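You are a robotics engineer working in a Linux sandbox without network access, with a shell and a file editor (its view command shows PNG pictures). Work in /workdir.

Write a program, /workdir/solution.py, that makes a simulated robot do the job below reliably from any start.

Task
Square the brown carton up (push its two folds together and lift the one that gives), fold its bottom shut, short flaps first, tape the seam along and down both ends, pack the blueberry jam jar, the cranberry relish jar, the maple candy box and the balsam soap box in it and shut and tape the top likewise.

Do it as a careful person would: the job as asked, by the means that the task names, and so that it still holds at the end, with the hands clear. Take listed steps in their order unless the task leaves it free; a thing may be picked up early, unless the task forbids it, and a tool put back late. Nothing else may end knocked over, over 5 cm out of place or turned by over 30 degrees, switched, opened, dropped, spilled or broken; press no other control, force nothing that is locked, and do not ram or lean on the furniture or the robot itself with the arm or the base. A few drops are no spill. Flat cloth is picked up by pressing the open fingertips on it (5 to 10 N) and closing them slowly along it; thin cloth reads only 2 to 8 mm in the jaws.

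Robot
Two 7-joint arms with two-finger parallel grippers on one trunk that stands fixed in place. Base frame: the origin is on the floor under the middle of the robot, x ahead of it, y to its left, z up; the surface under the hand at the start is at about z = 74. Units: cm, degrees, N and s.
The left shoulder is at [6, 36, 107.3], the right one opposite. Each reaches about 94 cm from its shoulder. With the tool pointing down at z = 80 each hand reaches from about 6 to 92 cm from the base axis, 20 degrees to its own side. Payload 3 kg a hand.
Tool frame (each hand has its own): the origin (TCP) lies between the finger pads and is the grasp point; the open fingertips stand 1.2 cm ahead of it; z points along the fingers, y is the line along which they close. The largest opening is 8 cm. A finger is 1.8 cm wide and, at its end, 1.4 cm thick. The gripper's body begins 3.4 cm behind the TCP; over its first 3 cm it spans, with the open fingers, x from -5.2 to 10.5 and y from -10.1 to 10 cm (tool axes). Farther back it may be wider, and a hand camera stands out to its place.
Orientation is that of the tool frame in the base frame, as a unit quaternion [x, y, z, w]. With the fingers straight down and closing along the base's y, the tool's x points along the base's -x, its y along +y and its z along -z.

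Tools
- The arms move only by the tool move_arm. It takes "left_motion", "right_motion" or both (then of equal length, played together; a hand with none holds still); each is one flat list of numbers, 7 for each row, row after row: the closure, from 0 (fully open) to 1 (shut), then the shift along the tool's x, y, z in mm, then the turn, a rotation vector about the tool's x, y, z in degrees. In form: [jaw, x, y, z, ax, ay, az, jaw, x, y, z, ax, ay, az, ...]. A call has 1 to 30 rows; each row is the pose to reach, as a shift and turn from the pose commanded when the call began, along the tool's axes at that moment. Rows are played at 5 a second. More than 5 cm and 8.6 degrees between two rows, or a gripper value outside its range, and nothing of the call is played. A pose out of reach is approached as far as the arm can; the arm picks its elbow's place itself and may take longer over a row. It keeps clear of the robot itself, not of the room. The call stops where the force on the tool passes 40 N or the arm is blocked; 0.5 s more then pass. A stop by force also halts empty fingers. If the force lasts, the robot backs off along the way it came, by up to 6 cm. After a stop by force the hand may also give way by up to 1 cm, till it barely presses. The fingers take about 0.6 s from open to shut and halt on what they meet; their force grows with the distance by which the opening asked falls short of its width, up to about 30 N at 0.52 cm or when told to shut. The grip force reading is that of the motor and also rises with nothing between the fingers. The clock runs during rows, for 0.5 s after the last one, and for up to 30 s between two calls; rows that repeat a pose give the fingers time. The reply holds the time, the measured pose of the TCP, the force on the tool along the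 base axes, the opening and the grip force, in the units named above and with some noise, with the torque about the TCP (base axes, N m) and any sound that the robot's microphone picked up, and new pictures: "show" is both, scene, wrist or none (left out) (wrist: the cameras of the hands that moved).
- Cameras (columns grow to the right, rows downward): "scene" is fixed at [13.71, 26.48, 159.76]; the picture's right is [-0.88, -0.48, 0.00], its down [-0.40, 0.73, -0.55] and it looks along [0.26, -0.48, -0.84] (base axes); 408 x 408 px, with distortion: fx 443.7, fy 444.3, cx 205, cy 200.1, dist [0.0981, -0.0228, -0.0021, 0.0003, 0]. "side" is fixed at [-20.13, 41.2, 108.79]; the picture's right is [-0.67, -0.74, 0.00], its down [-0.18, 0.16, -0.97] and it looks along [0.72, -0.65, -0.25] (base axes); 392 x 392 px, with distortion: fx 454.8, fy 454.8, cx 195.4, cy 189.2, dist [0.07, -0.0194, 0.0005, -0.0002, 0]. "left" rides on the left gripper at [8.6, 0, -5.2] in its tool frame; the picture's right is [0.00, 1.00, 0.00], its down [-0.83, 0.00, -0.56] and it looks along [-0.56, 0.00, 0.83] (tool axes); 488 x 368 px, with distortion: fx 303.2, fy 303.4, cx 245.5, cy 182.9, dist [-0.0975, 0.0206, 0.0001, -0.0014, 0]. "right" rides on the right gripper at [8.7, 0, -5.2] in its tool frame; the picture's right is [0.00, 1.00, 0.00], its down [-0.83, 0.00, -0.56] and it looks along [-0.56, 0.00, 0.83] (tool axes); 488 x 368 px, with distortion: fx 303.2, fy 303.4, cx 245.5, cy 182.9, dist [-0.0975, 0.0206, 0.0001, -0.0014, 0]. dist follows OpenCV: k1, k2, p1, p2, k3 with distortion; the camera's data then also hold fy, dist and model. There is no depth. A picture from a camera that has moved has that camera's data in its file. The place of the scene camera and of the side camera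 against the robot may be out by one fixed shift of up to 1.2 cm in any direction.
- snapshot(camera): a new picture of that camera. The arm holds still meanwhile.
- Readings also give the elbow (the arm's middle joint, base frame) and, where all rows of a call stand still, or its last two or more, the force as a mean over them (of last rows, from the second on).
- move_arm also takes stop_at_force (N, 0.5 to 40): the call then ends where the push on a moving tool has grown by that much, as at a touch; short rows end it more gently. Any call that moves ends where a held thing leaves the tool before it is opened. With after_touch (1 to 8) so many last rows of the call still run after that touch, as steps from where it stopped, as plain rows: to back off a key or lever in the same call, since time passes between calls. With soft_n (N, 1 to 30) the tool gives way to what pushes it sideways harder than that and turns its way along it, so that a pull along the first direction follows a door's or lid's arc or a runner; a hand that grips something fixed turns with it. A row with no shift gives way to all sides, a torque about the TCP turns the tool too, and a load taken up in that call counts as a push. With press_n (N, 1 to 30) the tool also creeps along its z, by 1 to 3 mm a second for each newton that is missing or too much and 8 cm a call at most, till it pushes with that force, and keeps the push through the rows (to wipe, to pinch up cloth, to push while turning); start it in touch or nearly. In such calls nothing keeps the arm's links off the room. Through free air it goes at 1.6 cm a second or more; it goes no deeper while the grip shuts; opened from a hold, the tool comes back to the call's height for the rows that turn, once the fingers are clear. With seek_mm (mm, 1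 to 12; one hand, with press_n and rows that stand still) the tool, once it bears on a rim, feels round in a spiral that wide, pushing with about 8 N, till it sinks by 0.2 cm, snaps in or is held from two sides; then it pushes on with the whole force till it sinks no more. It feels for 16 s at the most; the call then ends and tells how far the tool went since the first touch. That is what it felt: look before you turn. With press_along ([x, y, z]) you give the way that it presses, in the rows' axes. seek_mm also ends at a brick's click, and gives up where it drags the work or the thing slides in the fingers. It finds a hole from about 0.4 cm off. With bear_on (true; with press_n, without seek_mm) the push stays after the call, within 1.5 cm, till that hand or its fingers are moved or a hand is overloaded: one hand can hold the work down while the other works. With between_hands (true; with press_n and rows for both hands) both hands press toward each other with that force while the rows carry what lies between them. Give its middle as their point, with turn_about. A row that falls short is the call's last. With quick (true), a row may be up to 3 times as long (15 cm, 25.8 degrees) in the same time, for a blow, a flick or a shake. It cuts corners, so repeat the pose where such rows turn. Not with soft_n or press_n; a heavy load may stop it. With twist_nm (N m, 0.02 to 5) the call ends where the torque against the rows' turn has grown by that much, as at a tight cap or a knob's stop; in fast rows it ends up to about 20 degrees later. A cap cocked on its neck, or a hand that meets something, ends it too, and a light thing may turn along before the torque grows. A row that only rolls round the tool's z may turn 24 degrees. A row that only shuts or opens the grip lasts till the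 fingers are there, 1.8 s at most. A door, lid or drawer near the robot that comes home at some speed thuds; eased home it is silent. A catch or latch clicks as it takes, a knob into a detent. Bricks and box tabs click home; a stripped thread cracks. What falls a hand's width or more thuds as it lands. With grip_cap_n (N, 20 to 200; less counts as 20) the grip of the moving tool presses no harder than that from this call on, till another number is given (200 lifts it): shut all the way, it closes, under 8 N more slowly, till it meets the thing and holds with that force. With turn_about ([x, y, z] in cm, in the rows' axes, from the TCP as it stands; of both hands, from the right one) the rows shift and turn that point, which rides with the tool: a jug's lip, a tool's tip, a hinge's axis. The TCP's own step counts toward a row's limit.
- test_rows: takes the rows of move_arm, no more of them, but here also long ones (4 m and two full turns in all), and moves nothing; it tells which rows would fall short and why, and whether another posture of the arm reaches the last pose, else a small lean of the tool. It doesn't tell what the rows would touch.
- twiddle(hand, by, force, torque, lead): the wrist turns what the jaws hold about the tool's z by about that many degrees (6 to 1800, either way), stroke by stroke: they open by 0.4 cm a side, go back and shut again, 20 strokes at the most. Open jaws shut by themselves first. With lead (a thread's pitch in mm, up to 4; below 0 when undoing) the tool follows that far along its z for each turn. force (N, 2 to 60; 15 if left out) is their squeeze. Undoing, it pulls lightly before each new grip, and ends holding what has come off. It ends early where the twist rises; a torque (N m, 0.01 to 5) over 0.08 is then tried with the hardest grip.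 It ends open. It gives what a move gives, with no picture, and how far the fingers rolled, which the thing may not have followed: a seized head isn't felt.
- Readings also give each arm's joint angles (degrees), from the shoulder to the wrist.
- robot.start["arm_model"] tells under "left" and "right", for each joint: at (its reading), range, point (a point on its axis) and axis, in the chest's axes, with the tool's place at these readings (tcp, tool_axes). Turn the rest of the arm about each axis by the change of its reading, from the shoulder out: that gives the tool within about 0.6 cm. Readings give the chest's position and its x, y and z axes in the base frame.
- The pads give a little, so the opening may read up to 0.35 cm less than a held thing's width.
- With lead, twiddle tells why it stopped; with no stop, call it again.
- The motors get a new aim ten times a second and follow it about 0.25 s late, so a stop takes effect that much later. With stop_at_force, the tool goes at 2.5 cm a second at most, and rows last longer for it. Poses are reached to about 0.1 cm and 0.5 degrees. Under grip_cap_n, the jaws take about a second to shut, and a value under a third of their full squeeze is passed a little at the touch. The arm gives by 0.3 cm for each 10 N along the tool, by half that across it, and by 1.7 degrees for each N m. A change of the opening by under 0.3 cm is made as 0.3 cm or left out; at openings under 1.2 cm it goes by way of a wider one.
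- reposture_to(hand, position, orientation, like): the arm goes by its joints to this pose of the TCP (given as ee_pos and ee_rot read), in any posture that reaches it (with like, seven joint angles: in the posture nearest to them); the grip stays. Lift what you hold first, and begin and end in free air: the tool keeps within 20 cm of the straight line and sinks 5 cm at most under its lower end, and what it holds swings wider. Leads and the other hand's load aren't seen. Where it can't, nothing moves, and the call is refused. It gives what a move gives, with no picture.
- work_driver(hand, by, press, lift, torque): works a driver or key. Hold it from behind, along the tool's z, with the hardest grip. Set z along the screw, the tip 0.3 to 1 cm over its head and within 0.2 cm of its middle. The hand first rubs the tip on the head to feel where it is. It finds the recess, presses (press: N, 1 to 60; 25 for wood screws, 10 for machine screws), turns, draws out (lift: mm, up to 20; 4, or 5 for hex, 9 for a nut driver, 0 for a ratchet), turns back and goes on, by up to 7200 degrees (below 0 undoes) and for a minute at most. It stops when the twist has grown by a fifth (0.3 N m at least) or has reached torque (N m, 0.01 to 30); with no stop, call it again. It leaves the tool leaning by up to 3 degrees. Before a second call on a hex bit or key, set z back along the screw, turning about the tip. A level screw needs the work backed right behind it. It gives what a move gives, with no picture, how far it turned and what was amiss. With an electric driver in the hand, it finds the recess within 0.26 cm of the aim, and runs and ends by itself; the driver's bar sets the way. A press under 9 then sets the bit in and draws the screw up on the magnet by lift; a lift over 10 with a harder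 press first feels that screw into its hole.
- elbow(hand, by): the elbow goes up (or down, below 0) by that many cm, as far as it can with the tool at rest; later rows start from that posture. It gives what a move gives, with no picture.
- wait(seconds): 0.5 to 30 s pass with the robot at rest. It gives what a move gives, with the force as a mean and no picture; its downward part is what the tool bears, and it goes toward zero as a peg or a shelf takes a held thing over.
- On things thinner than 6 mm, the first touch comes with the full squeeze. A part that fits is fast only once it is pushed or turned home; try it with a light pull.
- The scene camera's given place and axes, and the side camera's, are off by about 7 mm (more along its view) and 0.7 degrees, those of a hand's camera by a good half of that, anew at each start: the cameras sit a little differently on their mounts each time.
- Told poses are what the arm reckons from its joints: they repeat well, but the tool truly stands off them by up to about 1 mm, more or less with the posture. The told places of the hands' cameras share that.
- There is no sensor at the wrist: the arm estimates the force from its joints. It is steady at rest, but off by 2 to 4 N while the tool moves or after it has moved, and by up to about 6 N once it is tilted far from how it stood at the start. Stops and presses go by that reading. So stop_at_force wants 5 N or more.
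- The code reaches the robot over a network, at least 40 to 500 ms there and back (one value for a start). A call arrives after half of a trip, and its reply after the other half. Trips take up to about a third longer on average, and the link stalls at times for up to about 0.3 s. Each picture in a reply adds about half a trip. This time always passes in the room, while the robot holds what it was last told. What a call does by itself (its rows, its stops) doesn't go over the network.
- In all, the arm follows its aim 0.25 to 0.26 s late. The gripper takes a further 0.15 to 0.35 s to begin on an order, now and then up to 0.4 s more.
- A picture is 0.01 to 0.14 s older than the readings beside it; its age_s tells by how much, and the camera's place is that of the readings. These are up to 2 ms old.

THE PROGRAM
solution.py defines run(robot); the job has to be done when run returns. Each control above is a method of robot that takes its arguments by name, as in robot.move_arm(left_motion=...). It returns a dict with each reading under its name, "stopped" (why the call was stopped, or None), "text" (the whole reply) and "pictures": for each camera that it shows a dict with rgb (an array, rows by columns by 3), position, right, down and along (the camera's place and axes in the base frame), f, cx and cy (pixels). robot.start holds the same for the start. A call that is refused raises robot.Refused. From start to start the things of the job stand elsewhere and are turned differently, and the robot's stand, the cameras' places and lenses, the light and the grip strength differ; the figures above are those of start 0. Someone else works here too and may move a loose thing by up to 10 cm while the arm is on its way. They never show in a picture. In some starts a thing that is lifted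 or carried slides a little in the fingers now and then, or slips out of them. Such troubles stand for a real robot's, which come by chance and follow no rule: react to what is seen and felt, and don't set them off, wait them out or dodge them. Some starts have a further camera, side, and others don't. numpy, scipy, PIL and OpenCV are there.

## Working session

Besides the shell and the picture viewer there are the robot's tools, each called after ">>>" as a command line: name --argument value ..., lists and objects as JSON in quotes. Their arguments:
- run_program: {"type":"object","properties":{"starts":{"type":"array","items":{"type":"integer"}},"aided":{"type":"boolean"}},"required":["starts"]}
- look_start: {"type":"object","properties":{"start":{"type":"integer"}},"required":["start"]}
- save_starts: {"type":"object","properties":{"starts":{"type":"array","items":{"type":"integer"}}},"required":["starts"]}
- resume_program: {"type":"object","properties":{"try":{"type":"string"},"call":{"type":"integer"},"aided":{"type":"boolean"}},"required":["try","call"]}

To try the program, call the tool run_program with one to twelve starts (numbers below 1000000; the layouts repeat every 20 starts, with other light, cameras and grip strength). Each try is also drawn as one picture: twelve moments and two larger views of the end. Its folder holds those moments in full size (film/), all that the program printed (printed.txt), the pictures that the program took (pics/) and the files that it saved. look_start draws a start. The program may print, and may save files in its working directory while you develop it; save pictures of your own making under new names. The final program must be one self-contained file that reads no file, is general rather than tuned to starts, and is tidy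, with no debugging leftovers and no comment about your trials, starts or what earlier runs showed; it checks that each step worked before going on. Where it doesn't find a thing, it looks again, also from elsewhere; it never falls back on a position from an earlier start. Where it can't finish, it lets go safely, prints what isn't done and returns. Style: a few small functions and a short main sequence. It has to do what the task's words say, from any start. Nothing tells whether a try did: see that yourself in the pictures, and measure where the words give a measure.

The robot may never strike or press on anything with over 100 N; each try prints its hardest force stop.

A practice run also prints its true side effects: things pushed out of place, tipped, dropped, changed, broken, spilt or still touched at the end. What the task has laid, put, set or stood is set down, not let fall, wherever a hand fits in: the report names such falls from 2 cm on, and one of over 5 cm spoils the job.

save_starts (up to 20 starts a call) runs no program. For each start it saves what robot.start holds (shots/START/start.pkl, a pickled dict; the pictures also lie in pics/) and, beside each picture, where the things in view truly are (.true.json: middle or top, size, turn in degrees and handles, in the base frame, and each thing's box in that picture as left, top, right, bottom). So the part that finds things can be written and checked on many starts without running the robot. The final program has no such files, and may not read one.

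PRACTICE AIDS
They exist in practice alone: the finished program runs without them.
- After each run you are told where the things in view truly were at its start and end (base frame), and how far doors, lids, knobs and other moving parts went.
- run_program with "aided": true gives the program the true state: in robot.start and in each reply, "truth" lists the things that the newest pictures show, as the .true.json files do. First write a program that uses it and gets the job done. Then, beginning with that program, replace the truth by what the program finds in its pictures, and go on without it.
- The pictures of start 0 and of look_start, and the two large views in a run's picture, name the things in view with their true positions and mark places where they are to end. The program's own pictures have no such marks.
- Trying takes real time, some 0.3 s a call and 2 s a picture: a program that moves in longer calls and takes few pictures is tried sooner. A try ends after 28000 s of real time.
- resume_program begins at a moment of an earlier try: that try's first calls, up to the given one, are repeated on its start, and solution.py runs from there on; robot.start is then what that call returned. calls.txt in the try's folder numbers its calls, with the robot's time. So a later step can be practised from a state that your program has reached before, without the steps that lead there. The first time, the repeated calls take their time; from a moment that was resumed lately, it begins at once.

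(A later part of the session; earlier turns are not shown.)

>>> run_program --starts '[106,109,100,101,102,103,105,107]' --aided true

```text
start 106: the program ran to its end; ended at 159 s after 74 calls; force stops 0; side effects: none; picture: runs/054_start106/film.png
truly, at the start (base frame, cm): brown carton middle [61.3, -20.5, 74.2], turned -106.0 degrees; blueberry jam jar middle [73.5, 4.1, 76.8], turned 84.0 degrees; brown carton inside top [56.5, -19.1, 81.8], turned -106.0 degrees; cranberry relish jar middle [73.7, 13.9, 76.8], turned -109.0 degrees; maple candy box middle [60.0, 3.6, 75.5], turned 170.0 degrees; balsam soap box middle [55.7, 18.0, 75.5], turned 60.0 degrees; brown carton front bottom flap middle [52.3, -17.9, 74.2], turned to 0.0 degrees (shut 90.0, open 0.0); brown carton left bottom flap middle [53.6, -14.7, 74.8], turned to 0.0 degrees (shut 90.0, open 0.0); brown carton back bottom flap middle [48.2, -32.4, 75.1], turned to 0.0 degrees (shut 90.0, open 0.0); brown carton right bottom flap middle [47.6, -35.8, 74.4], turned to -0.0 degrees (shut 90.0, open 0.0); brown carton left wall middle [62.3, -17.1, 74.8], turned to 2.0 degrees (shut 90.0, open 0.0); brown carton back wall middle [57.2, -34.9, 75.1], turned to 178.0 degrees (shut 90.0, open 0.0); brown carton left top flap middle [70.9, -19.5, 74.8], turned to 0.0 degrees (shut 90.0, open 0.0); brown carton front top flap middle [70.3, -23.0, 74.2], turned to 0.0 degrees (shut 90.0, open 0.0); brown carton back top flap middle [66.3, -37.5, 75.1], turned to 0.0 degrees (shut 90.0, open 0.0)
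truly, at the end (base frame, cm): brown carton middle [48.0, -17.3, 87.1], turned -85.0 degrees; blueberry jam jar middle [73.5, 4.1, 76.8], turned 84.0 degrees; brown carton inside top [55.7, -16.6, 92.1], turned -85.0 degrees; cranberry relish jar middle [73.7, 13.9, 76.8], turned -109.0 degrees; maple candy box middle [68.0, 25.1, 75.5], turned 170.0 degrees; balsam soap box middle [55.7, 18.0, 75.5], turned 60.0 degrees; brown carton right bottom flap middle [56.7, -29.1, 96.1], turned to -0.0 degrees (shut 90.0, open 0.0); brown carton left bottom flap middle [54.7, -6.8, 96.1], turned to -0.1 degrees (shut 90.0, open 0.0); brown carton right wall middle [56.7, -29.1, 87.1], turned to 79.1 degrees (shut 90.0, open 0.0); brown carton left wall middle [54.7, -6.9, 87.1], turned to 79.1 degrees (shut 90.0, open 0.0); red tape gun middle [65.4, -55.4, 76.9], turned 10.0 degrees; brown carton front bottom flap middle [48.1, -17.3, 96.5], turned to 0.2 degrees (shut 90.0, open 0.0); brown carton right top flap middle [56.7, -29.1, 78.2], turned to 0.0 degrees (shut 90.0, open 0.0); brown carton back bottom flap middle [63.3, -18.7, 96.5], turned to 0.0 degrees (shut 90.0, open 0.0); brown carton left top flap middle [54.7, -6.9, 78.2], turned to 0.0 degrees (shut 90.0, open 0.0)
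truly, parts that move: brown carton front bottom flap turns from 90 (shut) to 0 (open) degrees: 0 at the start, 0 to 0.2 on the way, 0.2 at the end; brown carton left bottom flap turns from 90 (shut) to 0 (open) degrees: 0 at the start, -0.6 to 0.3 on the way, -0.1 at the end; brown carton back bottom flap turns from 90 (shut) to 0 (open) degrees: 0 at the start, 0 to 0 on the way, 0 at the end; brown carton right bottom flap turns from 90 (shut) to 0 (open) degrees: -0 at the start, -0 to -0 on the way, -0 at the end; brown carton left wall turns from 90 (shut) to 0 (open) degrees: 2 at the start, 2 to 135 on the way, 79.1 at the end; brown carton back wall turns from 90 (shut) to 0 (open) degrees: 178 at the start, 45 to 178 on the way, 100.9 at the end; brown carton left top flap turns from 90 (shut) to 0 (open) degrees: 0 at the start, 0 to 0 on the way, 0 at the end; brown carton front top flap turns from 90 (shut) to 0 (open) degrees: 0 at the start, 0 to 0.8 on the way, 0.8 at the end
STOP 2 left hand out of reach, approached as far as the arm can: row 2 (row 2: the arm is stretched; short by 1.9 cm and 0.0 degrees)

start 109: the program ran to its end; ended at 945 s after 394 calls; force stops 0; side effects: balsam soap box was let fall 3 cm into its place; picture: runs/054_start109/film.png
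truly, at the start (base frame, cm): brown carton middle [38.8, -10.1, 74.2], turned -11.0 degrees; blueberry jam jar middle [50.5, 13.7, 76.8], turned -41.0 degrees; brown carton inside top [37.9, -15.0, 81.8], turned -11.0 degrees; cranberry relish jar middle [53.7, 30.1, 76.8], turned 58.0 degrees; maple candy box middle [32.8, 12.5, 75.5], turned 161.0 degrees; balsam soap box middle [39.4, 24.3, 75.5], turned -111.0 degrees; carton leaflet middle [77.7, -10.6, 87.3], turned -97.0 degrees; brown carton right bottom flap middle [55.2, -22.5, 74.4], turned to -0.0 degrees (shut 90.0, open 0.0); brown carton back bottom flap middle [51.7, -22.2, 75.1], turned to 0.0 degrees (shut 90.0, open 0.0); brown carton back wall middle [53.5, -13.0, 75.1], turned to 178.0 degrees (shut 90.0, open 0.0); brown carton right top flap middle [58.7, -4.9, 74.4], turned to -0.0 degrees (shut 90.0, open 0.0); brown carton back top flap middle [55.4, -3.8, 75.1], turned to 0.0 degrees (shut 90.0, open 0.0); red tape gun middle [45.2, -37.3, 76.9], turned 14.0 degrees; brown carton front bottom flap middle [37.0, -19.3, 74.2], turned to 0.0 degrees (shut 90.0, open 0.0); brown carton left bottom flap middle [33.6, -18.2, 74.8], turned to 0.0 degrees (shut 90.0, open 0.0); brown carton left wall middle [35.4, -9.4, 74.8], turned to 2.0 degrees (shut 90.0, open 0.0)
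truly, at the end (base frame, cm): brown carton middle [56.4, -16.0, 79.7], turned -109.0 degrees; blueberry jam jar middle [46.3, -12.2, 77.1], turned 64.0 degrees; brown carton inside top [49.2, -13.5, 74.8], turned -109.0 degrees; cranberry relish jar middle [52.4, -14.8, 77.1], turned -34.0 degrees; maple candy box middle [45.9, -19.5, 76.2], turned 167.0 degrees; balsam soap box middle [52.5, -6.8, 76.2], turned -23.0 degrees; brown carton left top flap middle [51.6, -6.3, 84.7], turned to 92.6 degrees (shut 90.0, open 0.0); red tape gun middle [45.3, -37.3, 76.9], turned 15.0 degrees; brown carton left wall middle [53.0, -2.7, 79.7], turned to 91.5 degrees (shut 90.0, open 0.0); brown carton back top flap middle [45.7, -11.8, 85.3], turned to 90.4 degrees (shut 90.0, open 0.0); brown carton right top flap middle [46.9, -20.3, 84.5], turned to 96.7 degrees (shut 90.0, open 0.0); brown carton right wall middle [45.5, -23.8, 79.7], turned to 91.5 degrees (shut 90.0, open 0.0); brown carton back wall middle [42.1, -10.5, 79.7], turned to 88.5 degrees (shut 90.0, open 0.0); brown carton front top flap middle [52.8, -14.8, 85.3], turned to 90.3 degrees (shut 90.0, open 0.0)
truly, parts that move: brown carton right bottom flap turns from 90 (shut) to 0 (open) degrees: -0 at the start, -0.1 to 146.9 on the way, 89.7 at the end; brown carton back bottom flap turns from 90 (shut) to 0 (open) degrees: 0 at the start, 0 to 90.4 on the way, 90 at the end; brown carton back wall turns from 90 (shut) to 0 (open) degrees: 178 at the start, 45 to 178 on the way, 88.5 at the end; brown carton right top flap turns from 90 (shut) to 0 (open) degrees: -0 at the start, -162.7 to 160.4 on the way, 96.7 at the end; brown carton back top flap turns from 90 (shut) to 0 (open) degrees: 0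 at the start, -161 to 90.5 on the way, 90.4 at the end; brown carton front bottom flap turns from 90 (shut) to 0 (open) degrees: 0 at the start, 0 to 90.3 on the way, 90 at the end; brown carton left bottom flap turns from 90 (shut) to 0 (open) degrees: 0 at the start, -0.8 to 154.1 on the way, 89.7 at the end; brown carton left wall turns from 90 (shut) to 0 (open) degrees: 2 at the start, 2 to 135 on the way, 91.5 at the end
DONE

start 100: the program ran to its end; ended at 862 s after 360 calls; force stops 0; side effects: maple candy box was let fall 3 cm into its place; picture: runs/054_start100/film.png
truly, at the start (base frame, cm): brown carton middle [43.0, -19.0, 74.2], turned -90.0 degrees; blueberry jam jar middle [52.2, -3.2, 76.8], turned -174.0 degrees; brown carton inside top [38.0, -19.0, 81.8], turned -90.0 degrees; cranberry relish jar middle [48.5, 9.6, 76.8], turned 71.0 degrees; maple candy box middle [40.1, 0.4, 75.5], turned -177.0 degrees; balsam soap box middle [35.4, 9.4, 75.5], turned -167.0 degrees; brown carton back top flap middle [52.4, -34.0, 75.1], turned to 0.0 degrees (shut 90.0, open 0.0); brown carton back wall middle [43.0, -34.0, 75.1], turned to 178.0 degrees (shut 90.0, open 0.0); brown carton front top flap middle [52.4, -19.0, 74.2], turned to 0.0 degrees (shut 90.0, open 0.0); brown carton left top flap middle [52.0, -15.5, 74.8], turned to 0.0 degrees (shut 90.0, open 0.0); brown carton left wall middle [43.0, -15.5, 74.8], turned to 2.0 degrees (shut 90.0, open 0.0); brown carton right top flap middle [52.0, -37.5, 74.4], turned to -0.0 degrees (shut 90.0, open 0.0); brown carton right wall middle [43.0, -37.5, 74.4], turned to 2.0 degrees (shut 90.0, open 0.0); brown carton back bottom flap middle [33.6, -34.0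, 75.1], turned to 0.0 degrees (shut 90.0, open 0.0); brown carton front bottom flap middle [33.6, -19.0, 74.2], turned to 0.0 degrees (shut 90.0, open 0.0); brown carton left bottom flap middle [34.0, -15.5, 74.8], turned to 0.0 degrees (shut 90.0, open 0.0)
truly, at the end (base frame, cm): brown carton middle [50.2, -24.7, 79.7], turned -107.0 degrees; blueberry jam jar middle [39.5, -21.5, 77.1], turned -69.0 degrees; brown carton inside top [42.9, -22.5, 74.8], turned -107.0 degrees; cranberry relish jar middle [46.2, -24.2, 77.1], turned 3.0 degrees; maple candy box middle [40.6, -29.3, 76.2], turned 171.0 degrees; balsam soap box middle [44.3, -15.7, 76.2], turned -23.0 degrees; brown carton right top flap middle [38.6, -36.2, 86.4], turned to -66.3 degrees (shut 90.0, open 0.0); red tape gun middle [44.9, -59.7, 76.9], turned 11.0 degrees; brown carton right wall middle [39.8, -32.9, 79.7], turned to 92.3 degrees (shut 90.0, open 0.0); brown carton front top flap middle [53.9, -25.8, 85.8], turned to -82.9 degrees (shut 90.0, open 0.0); brown carton left top flap middle [45.0, -15.0, 85.7], turned to 78.8 degrees (shut 90.0, open 0.0); brown carton right bottom flap middle [41.0, -29.3, 74.5], turned to 89.7 degrees (shut 90.0, open 0.0)
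truly, parts that move: brown carton back top flap turns from 90 (shut) to 0 (open) degrees: 0 at the start, -161.5 to 1.1 on the way, -84.4 at the end; brown carton back wall turns from 90 (shut) to 0 (open) degrees: 178 at the start, 45 to 178 on the way, 87.7 at the end; brown carton front top flap turns from 90 (shut) to 0 (open) degrees: 0 at the start, -158.7 to 1.3 on the way, -82.9 at the end; brown carton left top flap turns from 90 (shut) to 0 (open) degrees: 0 at the start, -159.7 to 141.3 on the way, 78.8 at the end; brown carton left wall turns from 90 (shut) to 0 (open) degrees: 2 at the start, 2 to 135 on the way, 92.3 at the end; brown carton right top flap turns from 90 (shut) to 0 (open) degrees: -0 at the start, -162.1 to -0 on the way, -66.3 at the end; brown carton right wall turns from 90 (shut) to 0 (open) degrees: 2 at the start, 2 to 135 on the way, 92.3 at the end; brown carton back bottom flap turns from 90 (shut) to 0 (open) degrees: 0 at the start, 0 to 90.5 on the way, 90 at the end
STOP 8 the flaps do not fold shut

start 101: the program ran to its end; ended at 1249 s after 458 calls; force stops 1, the hardest at 72 N; side effects: balsam soap box was let fall 3 cm into its place; picture: runs/054_start101/film.png
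truly, at the start (base frame, cm): blueberry jam jar middle [59.3, 10.3, 76.8], turned 61.0 degrees; brown carton inside top [38.0, -20.9, 81.8], turned -62.0 degrees; cranberry relish jar middle [57.9, 22.2, 76.8], turned -40.0 degrees; maple candy box middle [43.4, 9.3, 75.5], turned 104.0 degrees; balsam soap box middle [40.8, 21.1, 75.5], turned 179.0 degrees; brown carton back wall middle [49.4, -31.8, 75.1], turned to 178.0 degrees (shut 90.0, open 0.0); brown carton back top flap middle [57.7, -27.4, 75.1], turned to 0.0 degrees (shut 90.0, open 0.0); brown carton back bottom flap middle [41.1, -36.2, 75.1], turned to 0.0 degrees (shut 90.0, open 0.0); brown carton right bottom flap middle [43.1, -39.1, 74.4], turned to -0.0 degrees (shut 90.0, open 0.0); red tape gun middle [47.3, -52.2, 76.9], turned 12.0 degrees; brown carton front top flap middle [50.6, -14.2, 74.2], turned to 0.0 degrees (shut 90.0, open 0.0); brown carton left top flap middle [48.6, -11.3, 74.8], turned to 0.0 degrees (shut 90.0, open 0.0); brown carton left wall middle [40.7, -15.5, 74.8], turned to 2.0 degrees (shut 90.0, open 0.0); brown carton front bottom flap middle [34.1, -23.0, 74.2], turned to 0.0 degrees (shut 90.0, open 0.0); brown carton left bottom flap middle [32.7, -19.7, 74.8], turned to 0.0 degrees (shut 90.0, open 0.0); carton leaflet middle [82.2, -12.2, 87.3], turned -91.0 degrees
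truly, at the end (base frame, cm): brown carton middle [54.2, -27.2, 79.7], turned -111.0 degrees; blueberry jam jar middle [44.0, -23.2, 77.1], turned 166.0 degrees; brown carton inside top [47.1, -24.4, 74.8], turned -111.0 degrees; cranberry relish jar middle [50.5, -25.4, 77.1], turned -126.0 degrees; maple candy box middle [43.5, -30.8, 76.2], turned 165.0 degrees; balsam soap box middle [49.8, -17.6, 76.2], turned 155.0 degrees; red tape gun middle [49.3, -56.1, 76.9], turned 13.0 degrees; brown carton right top flap middle [44.6, -31.1, 84.6], turned to 94.0 degrees (shut 90.0, open 0.0); brown carton front top flap middle [52.7, -26.6, 88.8], turned to 25.1 degrees (shut 90.0, open 0.0); brown carton right wall middle [43.0, -34.6, 79.7], turned to 91.5 degrees (shut 90.0, open 0.0); brown carton back top flap middle [41.6, -21.8, 88.8], turned to 25.3 degrees (shut 90.0, open 0.0); brown carton right bottom flap middle [44.6, -31.1, 74.5], turned to 89.7 degrees (shut 90.0, open 0.0)
truly, parts that move: brown carton back wall turns from 90 (shut) to 0 (open) degrees: 178 at the start, 45 to 178 on the way, 88.5 at the end; brown carton back top flap turns from 90 (shut) to 0 (open) degrees: 0 at the start, -164 to 90.4 on the way, 25.3 at the end; brown carton back bottom flap turns from 90 (shut) to 0 (open) degrees: 0 at the start, 0 to 90.4 on the way, 90 at the end; brown carton right bottom flap turns from 90 (shut) to 0 (open) degrees: -0 at the start, -0.2 to 146.5 on the way, 89.7 at the end; brown carton front top flap turns from 90 (shut) to 0 (open) degrees: 0 at the start, -161 to 90.5 on the way, 25.1 at the end; brown carton left top flap turns from 90 (shut) to 0 (open) degrees: 0 at the start, -160 to 146 on the way, 86.8 at the end; brown carton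 left wall turns from 90 (shut) to 0 (open) degrees: 2 at the start, 2 to 135 on the way, 91.5 at the end; brown carton front bottom flap turns from 90 (shut) to 0 (open) degrees: 0 at the start, 0 to 90.3 on the way, 90 at the end
STOP 8 stopped in row 10 (left hand): the force on the tool passed its limit at 72 N (the readings are from after the stop) (hand on the other arm); the comm

start 102: the program ran to its end; ended at 704 s after 280 calls; force stops 0; side effects: none; picture: runs/054_start102/film.png
truly, at the start (base frame, cm): brown carton middle [39.1, -18.5, 74.2], turned -86.0 degrees; blueberry jam jar middle [52.7, 1.0, 76.8], turned -85.0 degrees; brown carton inside top [34.1, -18.9, 81.8], turned -86.0 degrees; cranberry relish jar middle [53.7, 10.1, 76.8], turned -114.0 degrees; maple candy box middle [37.0, 1.6, 75.5], turned -63.0 degrees; balsam soap box middle [38.6, 13.9, 75.5], turned 29.0 degrees; brown carton back top flap middle [49.6, -32.7, 75.1], turned to 0.0 degrees (shut 90.0, open 0.0); brown carton back wall middle [40.3, -33.4, 75.1], turned to 178.0 degrees (shut 90.0, open 0.0); brown carton front top flap middle [48.5, -17.7, 74.2], turned to 0.0 degrees (shut 90.0, open 0.0); brown carton left top flap middle [47.8, -14.3, 74.8], turned to 0.0 degrees (shut 90.0, open 0.0); brown carton left wall middle [38.8, -15.0, 74.8], turned to 2.0 degrees (shut 90.0, open 0.0); brown carton back bottom flap middle [30.9, -34.1, 75.1], turned to 0.0 degrees (shut 90.0, open 0.0); carton leaflet middle [74.6, -19.8, 87.3], turned -94.0 degrees; brown carton front bottom flap middle [29.7, -19.2, 74.2], turned to 0.0 degrees (shut 90.0, open 0.0); brown carton left bottom flap middle [29.9, -15.7, 74.8], turned to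 0.0 degrees (shut 90.0, open 0.0); red tape gun middle [43.6, -54.6, 76.9], turned 22.0 degrees
truly, at the end (base frame, cm): brown carton middle [35.3, -22.9, 87.1], turned -108.0 degrees; blueberry jam jar middle [59.9, 4.1, 76.8], turned -85.0 degrees; brown carton inside top [42.6, -25.2, 92.1], turned -108.0 degrees; cranberry relish jar middle [53.9, 13.1, 76.8], turned -115.0 degrees; maple candy box middle [46.9, 23.9, 75.5], turned -63.0 degrees; balsam soap box middle [38.6, 13.9, 75.5], turned 29.0 degrees; brown carton right bottom flap middle [40.3, -31.9, 92.3], turned to 90.5 degrees (shut 90.0, open 0.0); brown carton right wall middle [39.3, -35.6, 87.1], turned to 92.4 degrees (shut 90.0, open 0.0); red tape gun middle [44.4, -55.9, 76.9], turned 23.0 degrees; brown carton back bottom flap middle [46.5, -25.8, 92.7], turned to 90.3 degrees (shut 90.0, open 0.0); brown carton front bottom flap middle [38.9, -24.1, 92.7], turned to 90.3 degrees (shut 90.0, open 0.0); brown carton back wall middle [50.1, -26.9, 87.1], turned to 87.6 degrees (shut 90.0, open 0.0); brown carton right top flap middle [39.3, -35.6, 78.2], turned to -0.1 degrees (shut 90.0, open 0.0); brown carton left bottom flap middle [45.1, -18.0, 92.2], turned to 92.2 degrees (shut 90.0, open 0.0); brown carton left wall middle [46.1, -14.3, 87.1], turned to 92.4 degrees (shut 90.0, open 0.0); brown carton back top flap middle [50.0, -26.9, 77.8], turned to 1.3 degrees (shut 90.0, open 0.0)
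truly, parts that move: brown carton back top flap turns from 90 (shut) to 0 (open) degrees: 0 at the start, 0 to 2.3 on the way, 1.3 at the end; brown carton back wall turns from 90 (shut) to 0 (open) degrees: 178 at the start, 45 to 178 on the way, 87.6 at the end; brown carton front top flap turns from 90 (shut) to 0 (open) degrees: 0 at the start, -0.6 to 1.4 on the way, -0 at the end; brown carton left top flap turns from 90 (shut) to 0 (open) degrees: 0 at the start, 0 to 0 on the way, 0 at the end; brown carton left wall turns from 90 (shut) to 0 (open) degrees: 2 at the start, 2 to 135 on the way, 92.4 at the end; brown carton back bottom flap turns from 90 (shut) to 0 (open) degrees: 0 at the start, 0 to 90.4 on the way, 90.3 at the end; brown carton front bottom flap turns from 90 (shut) to 0 (open) degrees: 0 at the start, 0 to 90.3 on the way, 90.3 at the end; brown carton left bottom flap turns from 90 (shut) to 0 (open) degrees: 0 at the start, -0.4 to 151.8 on the way, 92.2 at the end
STOP 4 the tape does not lie along the seam and down both ends

start 103: the program ran to its end; ended at 843 s after 347 calls; force stops 0; side effects: none; picture: runs/054_start103/film.png
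truly, at the start (base frame, cm): brown carton middle [37.0, -19.2, 74.2], turned -93.0 degrees; blueberry jam jar middle [50.2, -1.8, 76.8], turned -100.0 degrees; brown carton inside top [32.0, -19.0, 81.8], turned -93.0 degrees; cranberry relish jar middle [47.2, 15.4, 76.8], turned -37.0 degrees; maple candy box middle [37.0, 0.2, 75.5], turned 63.0 degrees; balsam soap box middle [34.6, 12.6, 75.5], turned -128.0 degrees; carton leaflet middle [74.0, -33.3, 87.3], turned -82.0 degrees; brown carton back top flap middle [45.6, -34.7, 75.1], turned to 0.0 degrees (shut 90.0, open 0.0); brown carton right top flap middle [45.0, -38.2, 74.4], turned to -0.0 degrees (shut 90.0, open 0.0); brown carton back wall middle [36.2, -34.2, 75.1], turned to 178.0 degrees (shut 90.0, open 0.0); brown carton right wall middle [36.0, -37.7, 74.4], turned to 2.0 degrees (shut 90.0, open 0.0); brown carton left top flap middle [46.1, -16.2, 74.8], turned to 0.0 degrees (shut 90.0, open 0.0); brown carton front top flap middle [46.3, -19.7, 74.2], turned to 0.0 degrees (shut 90.0, open 0.0); red tape gun middle [42.7, -59.9, 76.9], turned 25.0 degrees; brown carton left wall middle [37.1, -15.7, 74.8], turned to 2.0 degrees (shut 90.0, open 0.0); brown carton left bottom flap middle [28.2, -15.3, 74.8], turned to 0.0 degrees (shut 90.0, open 0.0)
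truly, at the end (base frame, cm): brown carton middle [49.8, -27.5, 79.7], turned -115.0 degrees; blueberry jam jar middle [39.7, -22.6, 77.1], turned -6.0 degrees; brown carton inside top [42.8, -24.3, 74.8], turned -115.0 degrees; cranberry relish jar middle [45.8, -25.9, 77.1], turned -116.0 degrees; maple candy box middle [38.4, -29.8, 76.2], turned 160.0 degrees; balsam soap box middle [45.6, -17.5, 76.2], turned -32.0 degrees; red tape gun middle [43.8, -60.0, 76.9], turned 23.0 degrees; brown carton right top flap middle [40.0, -30.7, 84.9], turned to 90.8 degrees (shut 90.0, open 0.0); brown carton right wall middle [38.2, -34.1, 79.7], turned to 92.2 degrees (shut 90.0, open 0.0); brown carton front top flap middle [46.3, -25.9, 85.3], turned to 90.3 degrees (shut 90.0, open 0.0); brown carton back top flap middle [39.5, -22.1, 85.3], turned to 90.3 degrees (shut 90.0, open 0.0); carton leaflet middle [72.9, -36.6, 87.3], turned -81.0 degrees; brown carton right bottom flap middle [40.0, -30.7, 74.5], turned to 89.7 degrees (shut 90.0, open 0.0)
truly, parts that move: brown carton back top flap turns from 90 (shut) to 0 (open) degrees: 0 at the start, -161.4 to 90.3 on the way, 90.3 at the end; brown carton right top flap turns from 90 (shut) to 0 (open) degrees: -0 at the start, -161.3 to 154.1 on the way, 90.8 at the end; brown carton back wall turns from 90 (shut) to 0 (open) degrees: 178 at the start, 45 to 178 on the way, 87.8 at the end; brown carton right wall turns from 90 (shut) to 0 (open) degrees: 2 at the start, 2 to 135 on the way, 92.2 at the end; brown carton left top flap turns from 90 (shut) to 0 (open) degrees: 0 at the start, -158.5 to 149.4 on the way, 90.3 at the end; brown carton front top flap turns from 90 (shut) to 0 (open) degrees: 0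 at the start, -158.6 to 90.4 on the way, 90.3 at the end; brown carton left wall turns from 90 (shut) to 0 (open) degrees: 2 at the start, 2 to 135 on the way, 92.2 at the end; brown carton left bottom flap turns from 90 (shut) to 0 (open) degrees: 0 at the start, -0.2 to 146.7 on the way, 89.7 at the end
DONE

start 105: the program ran to its end; ended at 712 s after 319 calls; force stops 0; side effects: maple candy box was let fall 2 cm into its place; picture: runs/054_start105/film.png
truly, at the start (base frame, cm): brown carton middle [44.5, -11.2, 74.2], turned -97.0 degrees; blueberry jam jar middle [49.2, 14.5, 76.8], turned 161.0 degrees; brown carton inside top [39.5, -10.6, 81.8], turned -97.0 degrees; cranberry relish jar middle [54.5, 26.2, 76.8], turned -32.0 degrees; maple candy box middle [31.3, 10.1, 75.5], turned 90.0 degrees; balsam soap box middle [37.1, 24.2, 75.5], turned 124.0 degrees; brown carton back top flap middle [52.0, -27.2, 75.1], turned to 0.0 degrees (shut 90.0, open 0.0); carton leaflet middle [74.6, -16.4, 87.3], turned -97.0 degrees; brown carton front top flap middle [53.8, -12.3, 74.2], turned to 0.0 degrees (shut 90.0, open 0.0); brown carton back wall middle [42.7, -26.1, 75.1], turned to 178.0 degrees (shut 90.0, open 0.0); brown carton right top flap middle [51.2, -30.6, 74.4], turned to -0.0 degrees (shut 90.0, open 0.0); brown carton left top flap middle [53.8, -8.8, 74.8], turned to 0.0 degrees (shut 90.0, open 0.0); brown carton right wall middle [42.3, -29.6, 74.4], turned to 2.0 degrees (shut 90.0, open 0.0); brown carton left wall middle [44.9, -7.7, 74.8], turned to 2.0 degrees (shut 90.0, open 0.0); brown carton back bottom flap middle [33.4, -25.0, 75.1], turned to 0.0 degrees (shut 90.0, open 0.0); brown carton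 front bottom flap middle [35.1, -10.1, 74.2], turned to 0.0 degrees (shut 90.0, open 0.0)
truly, at the end (base frame, cm): brown carton middle [49.6, -27.1, 79.7], turned -112.0 degrees; blueberry jam jar middle [39.0, -22.8, 77.1], turned -96.0 degrees; brown carton inside top [42.5, -24.2, 74.8], turned -112.0 degrees; cranberry relish jar middle [45.9, -25.6, 77.1], turned -121.0 degrees; maple candy box middle [38.8, -30.2, 76.2], turned 165.0 degrees; balsam soap box middle [45.1, -17.4, 76.2], turned 152.0 degrees; red tape gun middle [35.3, -67.2, 76.7], turned -5.0 degrees; brown carton right top flap middle [39.8, -30.9, 84.8], turned to 91.3 degrees (shut 90.0, open 0.0); brown carton front top flap middle [48.0, -26.4, 88.7], turned to 27.3 degrees (shut 90.0, open 0.0); brown carton right wall middle [38.3, -34.4, 79.7], turned to 90.7 degrees (shut 90.0, open 0.0); brown carton back top flap middle [37.1, -21.7, 88.7], turned to 27.0 degrees (shut 90.0, open 0.0)
truly, parts that move: brown carton back top flap turns from 90 (shut) to 0 (open) degrees: 0 at the start, -160.1 to 90.4 on the way, 27 at the end; brown carton front top flap turns from 90 (shut) to 0 (open) degrees: 0 at the start, -159.5 to 90.4 on the way, 27.3 at the end; brown carton back wall turns from 90 (shut) to 0 (open) degrees: 178 at the start, 45 to 178 on the way, 89.3 at the end; brown carton right top flap turns from 90 (shut) to 0 (open) degrees: -0 at the start, -161.2 to 154.3 on the way, 91.3 at the end; brown carton left top flap turns from 90 (shut) to 0 (open) degrees: 0 at the start, -159.5 to 146.7 on the way, 85.3 at the end; brown carton right wall turns from 90 (shut) to 0 (open) degrees: 2 at the start, 2 to 135 on the way, 90.7 at the end; brown carton left wall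 turns from 90 (shut) to 0 (open) degrees: 2 at the start, 2 to 135 on the way, 90.7 at the end; brown carton back bottom flap turns from 90 (shut) to 0 (open) degrees: 0 at the start, 0 to 90.4 on the way, 90 at the end
the tape gun slipped out of the fingers; it is taken up again
STOP 8 the tape gun is not in sight

start 107: the program ran to its end; ended at 388 s after 175 calls; force stops 0; side effects: none; picture: runs/054_start107/film.png
truly, at the start (base frame, cm): brown carton middle [42.2, -9.6, 74.2], turned -81.0 degrees; blueberry jam jar middle [52.5, 7.7, 76.8], turned -65.0 degrees; brown carton inside top [37.3, -10.4, 81.8], turned -81.0 degrees; cranberry relish jar middle [51.5, 16.5, 76.8], turned -77.0 degrees; maple candy box middle [31.8, 8.7, 75.5], turned 148.0 degrees; balsam soap box middle [42.6, 13.1, 75.5], turned -65.0 degrees; brown carton back top flap middle [53.8, -23.0, 75.1], turned to 0.0 degrees (shut 90.0, open 0.0); brown carton back wall middle [44.5, -24.4, 75.1], turned to 178.0 degrees (shut 90.0, open 0.0); brown carton right top flap middle [54.0, -26.5, 74.4], turned to -0.0 degrees (shut 90.0, open 0.0); brown carton right wall middle [45.1, -27.9, 74.4], turned to 2.0 degrees (shut 90.0, open 0.0); brown carton front top flap middle [51.5, -8.1, 74.2], turned to 0.0 degrees (shut 90.0, open 0.0); brown carton left top flap middle [50.6, -4.7, 74.8], turned to 0.0 degrees (shut 90.0, open 0.0); brown carton left wall middle [41.7, -6.1, 74.8], turned to 2.0 degrees (shut 90.0, open 0.0); brown carton back bottom flap middle [35.3, -25.8, 75.1], turned to 0.0 degrees (shut 90.0, open 0.0); brown carton right bottom flap middle [36.2, -29.3, 74.4], turned to -0.0 degrees (shut 90.0, open 0.0); carton leaflet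 middle [77.0, -21.6, 87.3], turned -100.0 degrees
truly, at the end (base frame, cm): brown carton middle [35.3, -22.8, 87.1], turned -109.0 degrees; blueberry jam jar middle [58.9, 8.0, 76.8], turned -66.0 degrees; brown carton inside top [42.6, -25.3, 92.1], turned -109.0 degrees; cranberry relish jar middle [51.5, 16.5, 76.8], turned -77.0 degrees; maple candy box middle [31.8, 8.7, 75.5], turned 148.0 degrees; balsam soap box middle [41.0, 15.9, 75.5], turned -65.0 degrees; brown carton right bottom flap middle [40.2, -31.9, 92.3], turned to 91.0 degrees (shut 90.0, open 0.0); brown carton right wall middle [39.1, -35.6, 87.1], turned to 92.4 degrees (shut 90.0, open 0.0); brown carton back bottom flap middle [46.4, -25.9, 92.7], turned to 90.3 degrees (shut 90.0, open 0.0); red tape gun middle [35.0, -64.8, 76.7], turned 63.0 degrees; brown carton front bottom flap middle [38.9, -24.0, 92.7], turned to 90.3 degrees (shut 90.0, open 0.0); brown carton back wall middle [50.1, -27.1, 87.1], turned to 87.6 degrees (shut 90.0, open 0.0); brown carton right top flap middle [39.1, -35.6, 78.2], turned to -0.1 degrees (shut 90.0, open 0.0); brown carton left bottom flap middle [45.2, -18.1, 92.3], turned to 90.4 degrees (shut 90.0, open 0.0); brown carton left wall middle [46.3, -14.4, 87.1], turned to 92.4 degrees (shut 90.0, open 0.0); brown carton back top flap middle [50.0, -27.1, 77.8], turned to 0.9 degrees (shut 90.0, open 0.0)
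truly, parts that move: brown carton back top flap turns from 90 (shut) to 0 (open) degrees: 0 at the start, 0 to 1.5 on the way, 0.9 at the end; brown carton back wall turns from 90 (shut) to 0 (open) degrees: 178 at the start, 45 to 178 on the way, 87.6 at the end; brown carton right top flap turns from 90 (shut) to 0 (open) degrees: -0 at the start, -0.1 to -0 on the way, -0.1 at the end; brown carton right wall turns from 90 (shut) to 0 (open) degrees: 2 at the start, 2 to 135 on the way, 92.4 at the end; brown carton front top flap turns from 90 (shut) to 0 (open) degrees: 0 at the start, 0 to 0.7 on the way, 0.1 at the end; brown carton left top flap turns from 90 (shut) to 0 (open) degrees: 0 at the start, 0 to 0 on the way, 0 at the end; brown carton left wall turns from 90 (shut) to 0 (open) degrees: 2 at the start, 2 to 135 on the way, 92.4 at the end; brown carton back bottom flap turns from 90 (shut) to 0 (open) degrees: 0 at the start, 0 to 90.4 on the way, 90.3 at the end
the tape gun slipped out of the fingers; it is taken up again
STOP 4 the tape gun is not in sight
```

```bash
cd /workdir; for s in 106 100 ; do echo == $s; cut -c1-190 runs/054_start$s/log.txt | grep -v "~\|locate\|took\|KEEP\|packed"; done
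```

```text
== 106
edge 41.5 work [  48.  -30. -102.    0.] {'left': array([0.2, 0.4, 0. ]), 'right': array([-0.55,  0.09,  0.  ])}
  !30 move_arm in ['set_down', 'carry'] stopped in row 6 (left hand): the force on the tool changed by as much as was asked
#37 sheet [ 61.21 -20.8 ] -106.2 0.61 ([61.3, -20.5, 74.2], -106.0, 0)
#47 sheet [ 55.01 -16.47] -95.1 0.48 ([55.4, -16.3, 74.2], -96.0, 0)
  !70 move_arm in ['tip_up', 'rest'] left hand out of reach, : row 2 (row 2: the arm is stretched; short by 1.9 cm and 0.0 degrees)
STOP left hand out of reach, approached as far as the arm can: row 2 (row 2: the arm is stretched; short by 1.9 cm and 0.0 degrees) ['run:1242', 'stand_up:778', 'tip_up:770', 'rest:306', 'mo
#70 END t=150 | l [ 59.   -7.3 105.1] F[-3. -2. -4.] o2.4 [25, 61, 33, 29, -10, 118, -140] | r [ 46. -56. 110.] F[-0. -1. -1.] o7.8 [-1, -20, -24, 134, -9, 65, -19]
  !71 move_arm in ['run', 'let_go'] left hand out of reach, : row 5 (row 5: the arm is stretched; short by 2.6 cm and 0.0 degrees)
== 100
edge 21.5 work [  42.5  -25.  -112.     0. ] {'left': array([0.14, 0.29, 0.  ]), 'right': array([ 0.21, -0.09,  0.  ])}
#62 sheet [ 42.78 -18.95] -90.0 0.82 ([43.0, -19.0, 74.2], -90.0, 0)
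#72 sheet [ 46.65 -16.77] -94.6 0.82 ([46.8, -16.8, 74.2], -96.0, 0)
#121 short True bawa=90 lebo=95 ribo=90 tilt 90 ([42.5, -25.0, 92.1], -112.0)
#128 hold [-1.3  3.9 19.6]
#129 long True [ 0.1  1.1 18.5]
      lim 147 left j7=117 hold_down
      lim 148 left j7=118 hold_down
#148 hold [ 0.3  1.6 22.2]
  !152 move_arm in ['roll', 'carry'] heard: snap
    contrast [0.43 0.42 0.42 0.41 0.43 0.43 0.41 0.4  0.41 0.4  0.37]
      lim 167 right j7=118 look
    contrast [0.42 0.41 0.41 0.41]
    contrast [0.35 0.34 0.34 0.33]
  !270 move_arm in ['set_down', 'carry'] stopped in row 4 (left hand): the force on the tool changed by as much as was asked
#307 raised babo=90 bato=-85 bawa=88 frbo=90 frto=-83 lebo=90 leto=10 ribo=90 rito=-74 tilt 90 ([43.2, -22.4, 74.8], -110.0)
#319 short False babo=90 bato=-84 bawa=88 frbo=90 frto=-83 lebo=90 leto=77 ribo=90 rito=-66 tilt 90 ([43.0, -22.6, 74.8], -109.0)
#325 raised babo=90 bato=-84 bawa=88 frbo=90 frto=-83 lebo=90 leto=76 ribo=90 rito=-85 tilt 90 ([43.3, -21.7, 74.8], -108.0)
#337 short False babo=90 bato=-84 bawa=88 frbo=90 frto=-83 lebo=90 leto=77 ribo=90 rito=-66 tilt 90 ([43.0, -22.3, 74.8], -108.0)
#343 raised babo=90 bato=-84 bawa=88 frbo=90 frto=-83 lebo=90 leto=76 ribo=90 rito=-85 tilt 90 ([43.3, -21.3, 74.8], -107.0)
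#355 short False babo=90 bato=-84 bawa=88 frbo=90 frto=-83 lebo=90 leto=79 ribo=90 rito=-66 tilt 90 ([42.9, -22.5, 74.8], -107.0)
STOP the flaps do not fold shut ['run:1242', 'seal_top:1113', 'seal:990']
#356 END t=856 | l [ 46.  22. 110.] F[ 0.  1. -1.] o8.0 [21, -23, -2, 138, -1, 65, 20] | r [ 46. -56. 110.] F[-1.  1.  0.] o8.0 [-1, -20, -24, 134, -9, 65, -20]
```

```bash
cd /workdir && for s in 101 102 ; do echo == $s; cut -c1-190 runs/054_start$s/log.txt | grep -v "~\|locate\|took\|KEEP\|packed\|sheet\|set_down"; done
```

```text
== 101
edge 26.5 work [  44.  -25. -112.    0.] {'left': array([ 0.08, -0.08,  0.  ]), 'right': array([ 0.08, -0.5 ,  0.  ])}
#110 short True bawa=92 lebo=93 ribo=89 tilt 90 ([43.9, -24.8, 92.1], -111.0)
#117 hold [-0.1  2.4 16.8]
#118 long True [ 1.5 -0.6 14.8]
  !134 move_arm in ['roll', 'carry'] heard: snap, rip
      lim 136 left j7=116 hold_down
      lim 137 left j7=116 hold_down
#137 hold [ 2.2 -0.7 18.2]
  !141 move_arm in ['roll', 'carry'] heard: snap
    contrast [0.41 0.43 0.44 0.45 0.44 0.45 0.42 0.43 0.44 0.45 0.44]
      lim 156 right j7=118 look
    contrast [-0.    0.   -0.    0.06]
#163 hold [-1.5  3.  19.1]
#164 long True [ 2.1 -0.5 17.3]
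  !181 move_arm in ['seal', 'lay_tape'] heard: snap, rip
      lim 182 left j7=116 hold_down
      lim 183 left j7=116 hold_down
#183 hold [ 2.4 -1.3 17.7]
  !187 move_arm in ['roll', 'carry'] heard: snap
    contrast [0.42 0.43 0.44 0.44 0.44 0.44 0.43 0.42 0.46 0.44 0.44]
      lim 202 right j7=118 look
    contrast [0.01 0.01 0.   0.06]
#209 hold [-0.5  2.3 18.6]
#210 long True [ 2.4 -0.8 15.2]
      lim 228 left j7=115 hold_down
      lim 229 left j7=116 hold_down
#229 hold [ 1.8 -1.  19.6]
  !233 move_arm in ['roll', 'carry'] heard: snap
    contrast [0.41 0.43 0.43 0.44 0.44 0.43 0.42 0.43 0.44 0.44 0.44]
      lim 248 right j7=118 look
    contrast [0.31 0.3  0.3  0.3 ]
    contrast [0.24 0.23 0.24 0.24]
#389 raised babo=90 bato=-88 bawa=88 frbo=90 frto=-86 lebo=90 leto=9 ribo=90 rito=10 tilt 90 ([44.7, -24.2, 74.8], -112.0)
#401 short True babo=90 bato=-87 bawa=88 frbo=90 frto=-86 lebo=90 leto=84 ribo=90 rito=88 tilt 90 ([44.7, -24.2, 74.8], -112.0)
  !404 move_arm in ['fold_long', 'sweep'] stopped in row 30 (right hand): the force on the tool changed by as much as was asked
#408 long False [ 0.3 -1.2 -1.2]
#413 raised babo=90 bato=-24 bawa=88 frbo=90 frto=10 lebo=90 leto=83 ribo=90 rito=88 tilt 90 ([46.8, -24.6, 74.8], -112.0)
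#425 short True babo=90 bato=-24 bawa=88 frbo=90 frto=10 lebo=90 leto=84 ribo=90 rito=94 tilt 90 ([46.8, -24.6, 74.8], -112.0)
#433 hold [ 0.  -3.4 19.6]
#434 long True [-0.2 -3.2 20.3]
  !447 move_arm in ['roll', 'carry'] the right upper arm leant on something, up to 33 N / stopped in row 10 (left hand): the force on the tool passed its limit at 72 N (the readings are from
  !448 wait in ['carry', 'wait'] the right upper arm leant on something, up to 5 N
STOP stopped in row 10 (left hand): the force on the tool passed its limit at 72 N (the readings are from after the stop) (hand on the other arm); the commanded pose is now the measured one 
#448 END t=1221 | l [ 41.5 -29.5  86.9] F[-1. -0.  5.] o8.0 [39, 44, 24, 96, -118, 21, 112] | r [56.6 -0.2 96.4] F[ 3. -3. -6.] o2.2 [16, 67, 10, 42, 41, 130, 74]
== 102
edge 21.5 work [  42.5  -25.  -112.     0. ] {'left': array([-0.14,  0.43,  0.  ]), 'right': array([ 0.13, -0.16,  0.  ])}
#136 short True bawa=91 lebo=92 ribo=90 tilt 90 ([42.5, -24.9, 92.1], -111.0)
#143 hold [-2.6  1.7 18.3]
#144 long True [-0.3 -0.3 17. ]
  !160 move_arm in ['roll', 'carry'] heard: snap, rip
      lim 162 left j7=117 hold_down
      lim 163 left j7=117 hold_down
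#163 hold [-1.4  1.  19.4]
  !167 move_arm in ['roll', 'carry'] heard: snap
    contrast [0.41 0.4  0.4  0.41 0.41 0.4  0.4  0.38 0.4  0.38 0.36]
      lim 182 right j7=119 look
    contrast [0.01 0.   0.   0.02]
#189 hold [-3.3  1.7 16.5]
#190 long True [ 0.3 -0.6 14.5]
  !206 move_arm in ['roll', 'carry'] heard: snap, rip
      lim 208 left j7=117 hold_down
      lim 209 left j7=117 hold_down
#209 hold [-0.8 -2.6 20.3]
  !213 move_arm in ['roll', 'carry'] heard: snap
    contrast [0.41 0.4  0.41 0.41 0.41 0.41 0.4  0.38 0.39 0.37 0.36]
      lim 229 right j7=118 look
    contrast [0.01 0.   0.   0.01]
#236 hold [-2.7  1.1 19.5]
#237 long True [ 1.4 -1.  17.8]
  !253 move_arm in ['roll', 'carry'] heard: snap, rip
      lim 255 left j7=116 hold_down
      lim 256 left j7=117 hold_down
#256 hold [ 1.3  0.7 19.8]
  !260 move_arm in ['roll', 'carry'] heard: snap
    contrast [0.4  0.4  0.41 0.41 0.41 0.41 0.4  0.39 0.39 0.38 0.36]
      lim 275 right j7=118 look
    contrast [-0.    0.   -0.01  0.02]
STOP the tape does not lie along the seam and down both ends ['run:1242', 'seal_bottom:1005', 'seal:1001']
#276 END t=695 | l [ 46.  22. 110.] F[ 0. -0. -2.] o8.0 [21, -23, -2, 138, -1, 65, 20] | r [ 47.6  -8.7 111.4] F[ 0.  0. -2.] o8.0 [-13, -21, 40, 132, 29, 57, 118]
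      lim 277 right j7=119 let_go
      lim 278 right j7=119 rest
```

```bash
cd /workdir && for s in 105 107 ; do echo == $s; cut -c1-190 runs/054_start$s/log.txt | grep -B3 -A4 "left the tool"; done; for s in 103 109; do echo == $s; grep "!\|lim" runs/054_start$s/log.txt | grep -v set_down | cut -c1-170; done
```

```text
== 105
#290 locate [  42.31  -24.17 -112.41    0.  ] 0.6 babo=90 bato=90 bawa=89 frbo=90 frto=90 lebo=90 leto=91 ribo=90 rito=91 tilt 90 ([42.5, -24.2, 74.8], -112.0)
#297 took tape gun [ 42.22 -55.15   7.45] ([42.4, -55.4, 78.9], 8.0, 0) o 2.19
    ~298 t=678.0 tape gun rel [-4.5   1.74  0.87] z 103 tilt 0 o 2.19 g 44.9 F [ 0.1 -1.3 -3.2] T [-0.33  0.06  0.22]
  !299 move_arm in ['roll', 'carry'] heard: thud / stopped in row 7 (right hand): the held thing left the tool
    ~299 t=680.3 tape gun rel [-4.19 -0.39  0.35] z 105 tilt 0 o 0.0 g 32.0 F [ 1.2  0.3 -0.9] T [-0.25 -0.04  0.23]
#305 locate [  42.32  -24.16 -112.41    0.  ] 0.59 babo=90 bato=88 bawa=89 frbo=90 frto=89 lebo=90 leto=90 ribo=90 rito=91 tilt 90 ([42.5, -24.2, 74.8], -112.0)
STOP the tape gun is not in sight ['run:1242', 'seal_top:1113', 'seal:994', 'again:554', 'lay_tape:944', 'g:1211', 'take:514', 'inspect:422', 'search:411']
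#315 END t=702 | l [ 39.1 -29.3  87.1] F[-1. -1.  6.] o8.0 [35, 44, 30, 99, -123, 23, 114] | r [ 60.4 -66.3 108.9] F[ 1. -0. -1.] o8.0 [-19, 30, -25, 76, 35, 102, 41]
== 107
    ~153 t=345.9 tape gun rel [-4.72  1.07  1.07] z 99 tilt 91 o 2.47 g 24.4 F [-0.8 -3.1 -2.8] T [0.54 0.01 0.83]
  !154 move_arm in ['roll', 'carry'] heard: snap
    ~155 t=351.2 tape gun rel [-4.63  1.6   1.18] z 115 tilt 90 o 2.26 g 24.0 F [ 0.2  0.  -6.2] T [-0.12  0.12  0.47]
  !157 move_arm in ['lay_down', 'carry'] heard: thud / stopped in row 15 (right hand): the held thing left the tool
    ~157 t=357.7 tape gun rel [ 7.32 -5.43 23.27] z 103 tilt 166 o 0.0 g 17.7 F [-0.2 -0.9  0.7] T [ 0.08 -0.09  0.1 ]
    ~158 t=359.3 tape gun rel [10.07 -6.62 24.27] z 103 tilt 176 o 0.0 g 17.7 F [ 0.1 -1.5  0.8] T [ 0.01 -0.11  0.1 ]
STOP the tape gun is not in sight ['run:1242', 'seal_bottom:1005', 'seal:996', 'again:554', 'return_gun:975', 'g:1211', 'take:514', 'inspect:422', 'search:411']
#171 END t=378 | l [ 40.4 -13.9 106.3] F[-0.  1.  1.] o8.0 [34, 0, 21, 129, -80, 22, 98] | r [ 60.3 -66.3 109. ] F[-2. -1. -2.] o8.0 [-16, 30, -30, 76, 37, 103, 40]
== 103
      lim 134 left j7=117 hold_down
      lim 135 left j7=118 hold_down
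  !139 move_arm in ['roll', 'carry'] heard: snap
      lim 155 right j7=118 look
  !317 move_arm in ['roll', 'carry'] the right wrist leant on something, up to 5 N
  !318 move_arm in ['roll', 'carry'] the right wrist leant on something, up to 7 N
  !319 move_arm in ['roll', 'carry'] the right wrist leant on something, up to 6 N
      lim 321 left j7=119 lay_tape
      lim 322 left j7=119 hold_down
      lim 323 left j7=119 hold_down
  !327 move_arm in ['roll', 'carry'] heard: snap
      lim 342 right j7=118 look
== 109
      lim 22 right j4=171 take
      lim 27 right j4=171 put_aside
      lim 139 left j7=116 hold_down
      lim 140 left j7=117 hold_down
  !144 move_arm in ['roll', 'carry'] heard: snap
      lim 159 right j7=118 look
  !303 move_arm in ['fold_long', 'sweep'] stopped in row 30 (right hand): the force on the tool changed by as much as was asked
      lim 331 left j7=115 hold_down
      lim 350 left j7=119 lay_tape
      lim 351 left j7=119 hold_down
      lim 352 left j7=119 hold_down
  !357 move_arm in ['roll', 'carry'] heard: snap
      lim 371 right j7=116 look
```

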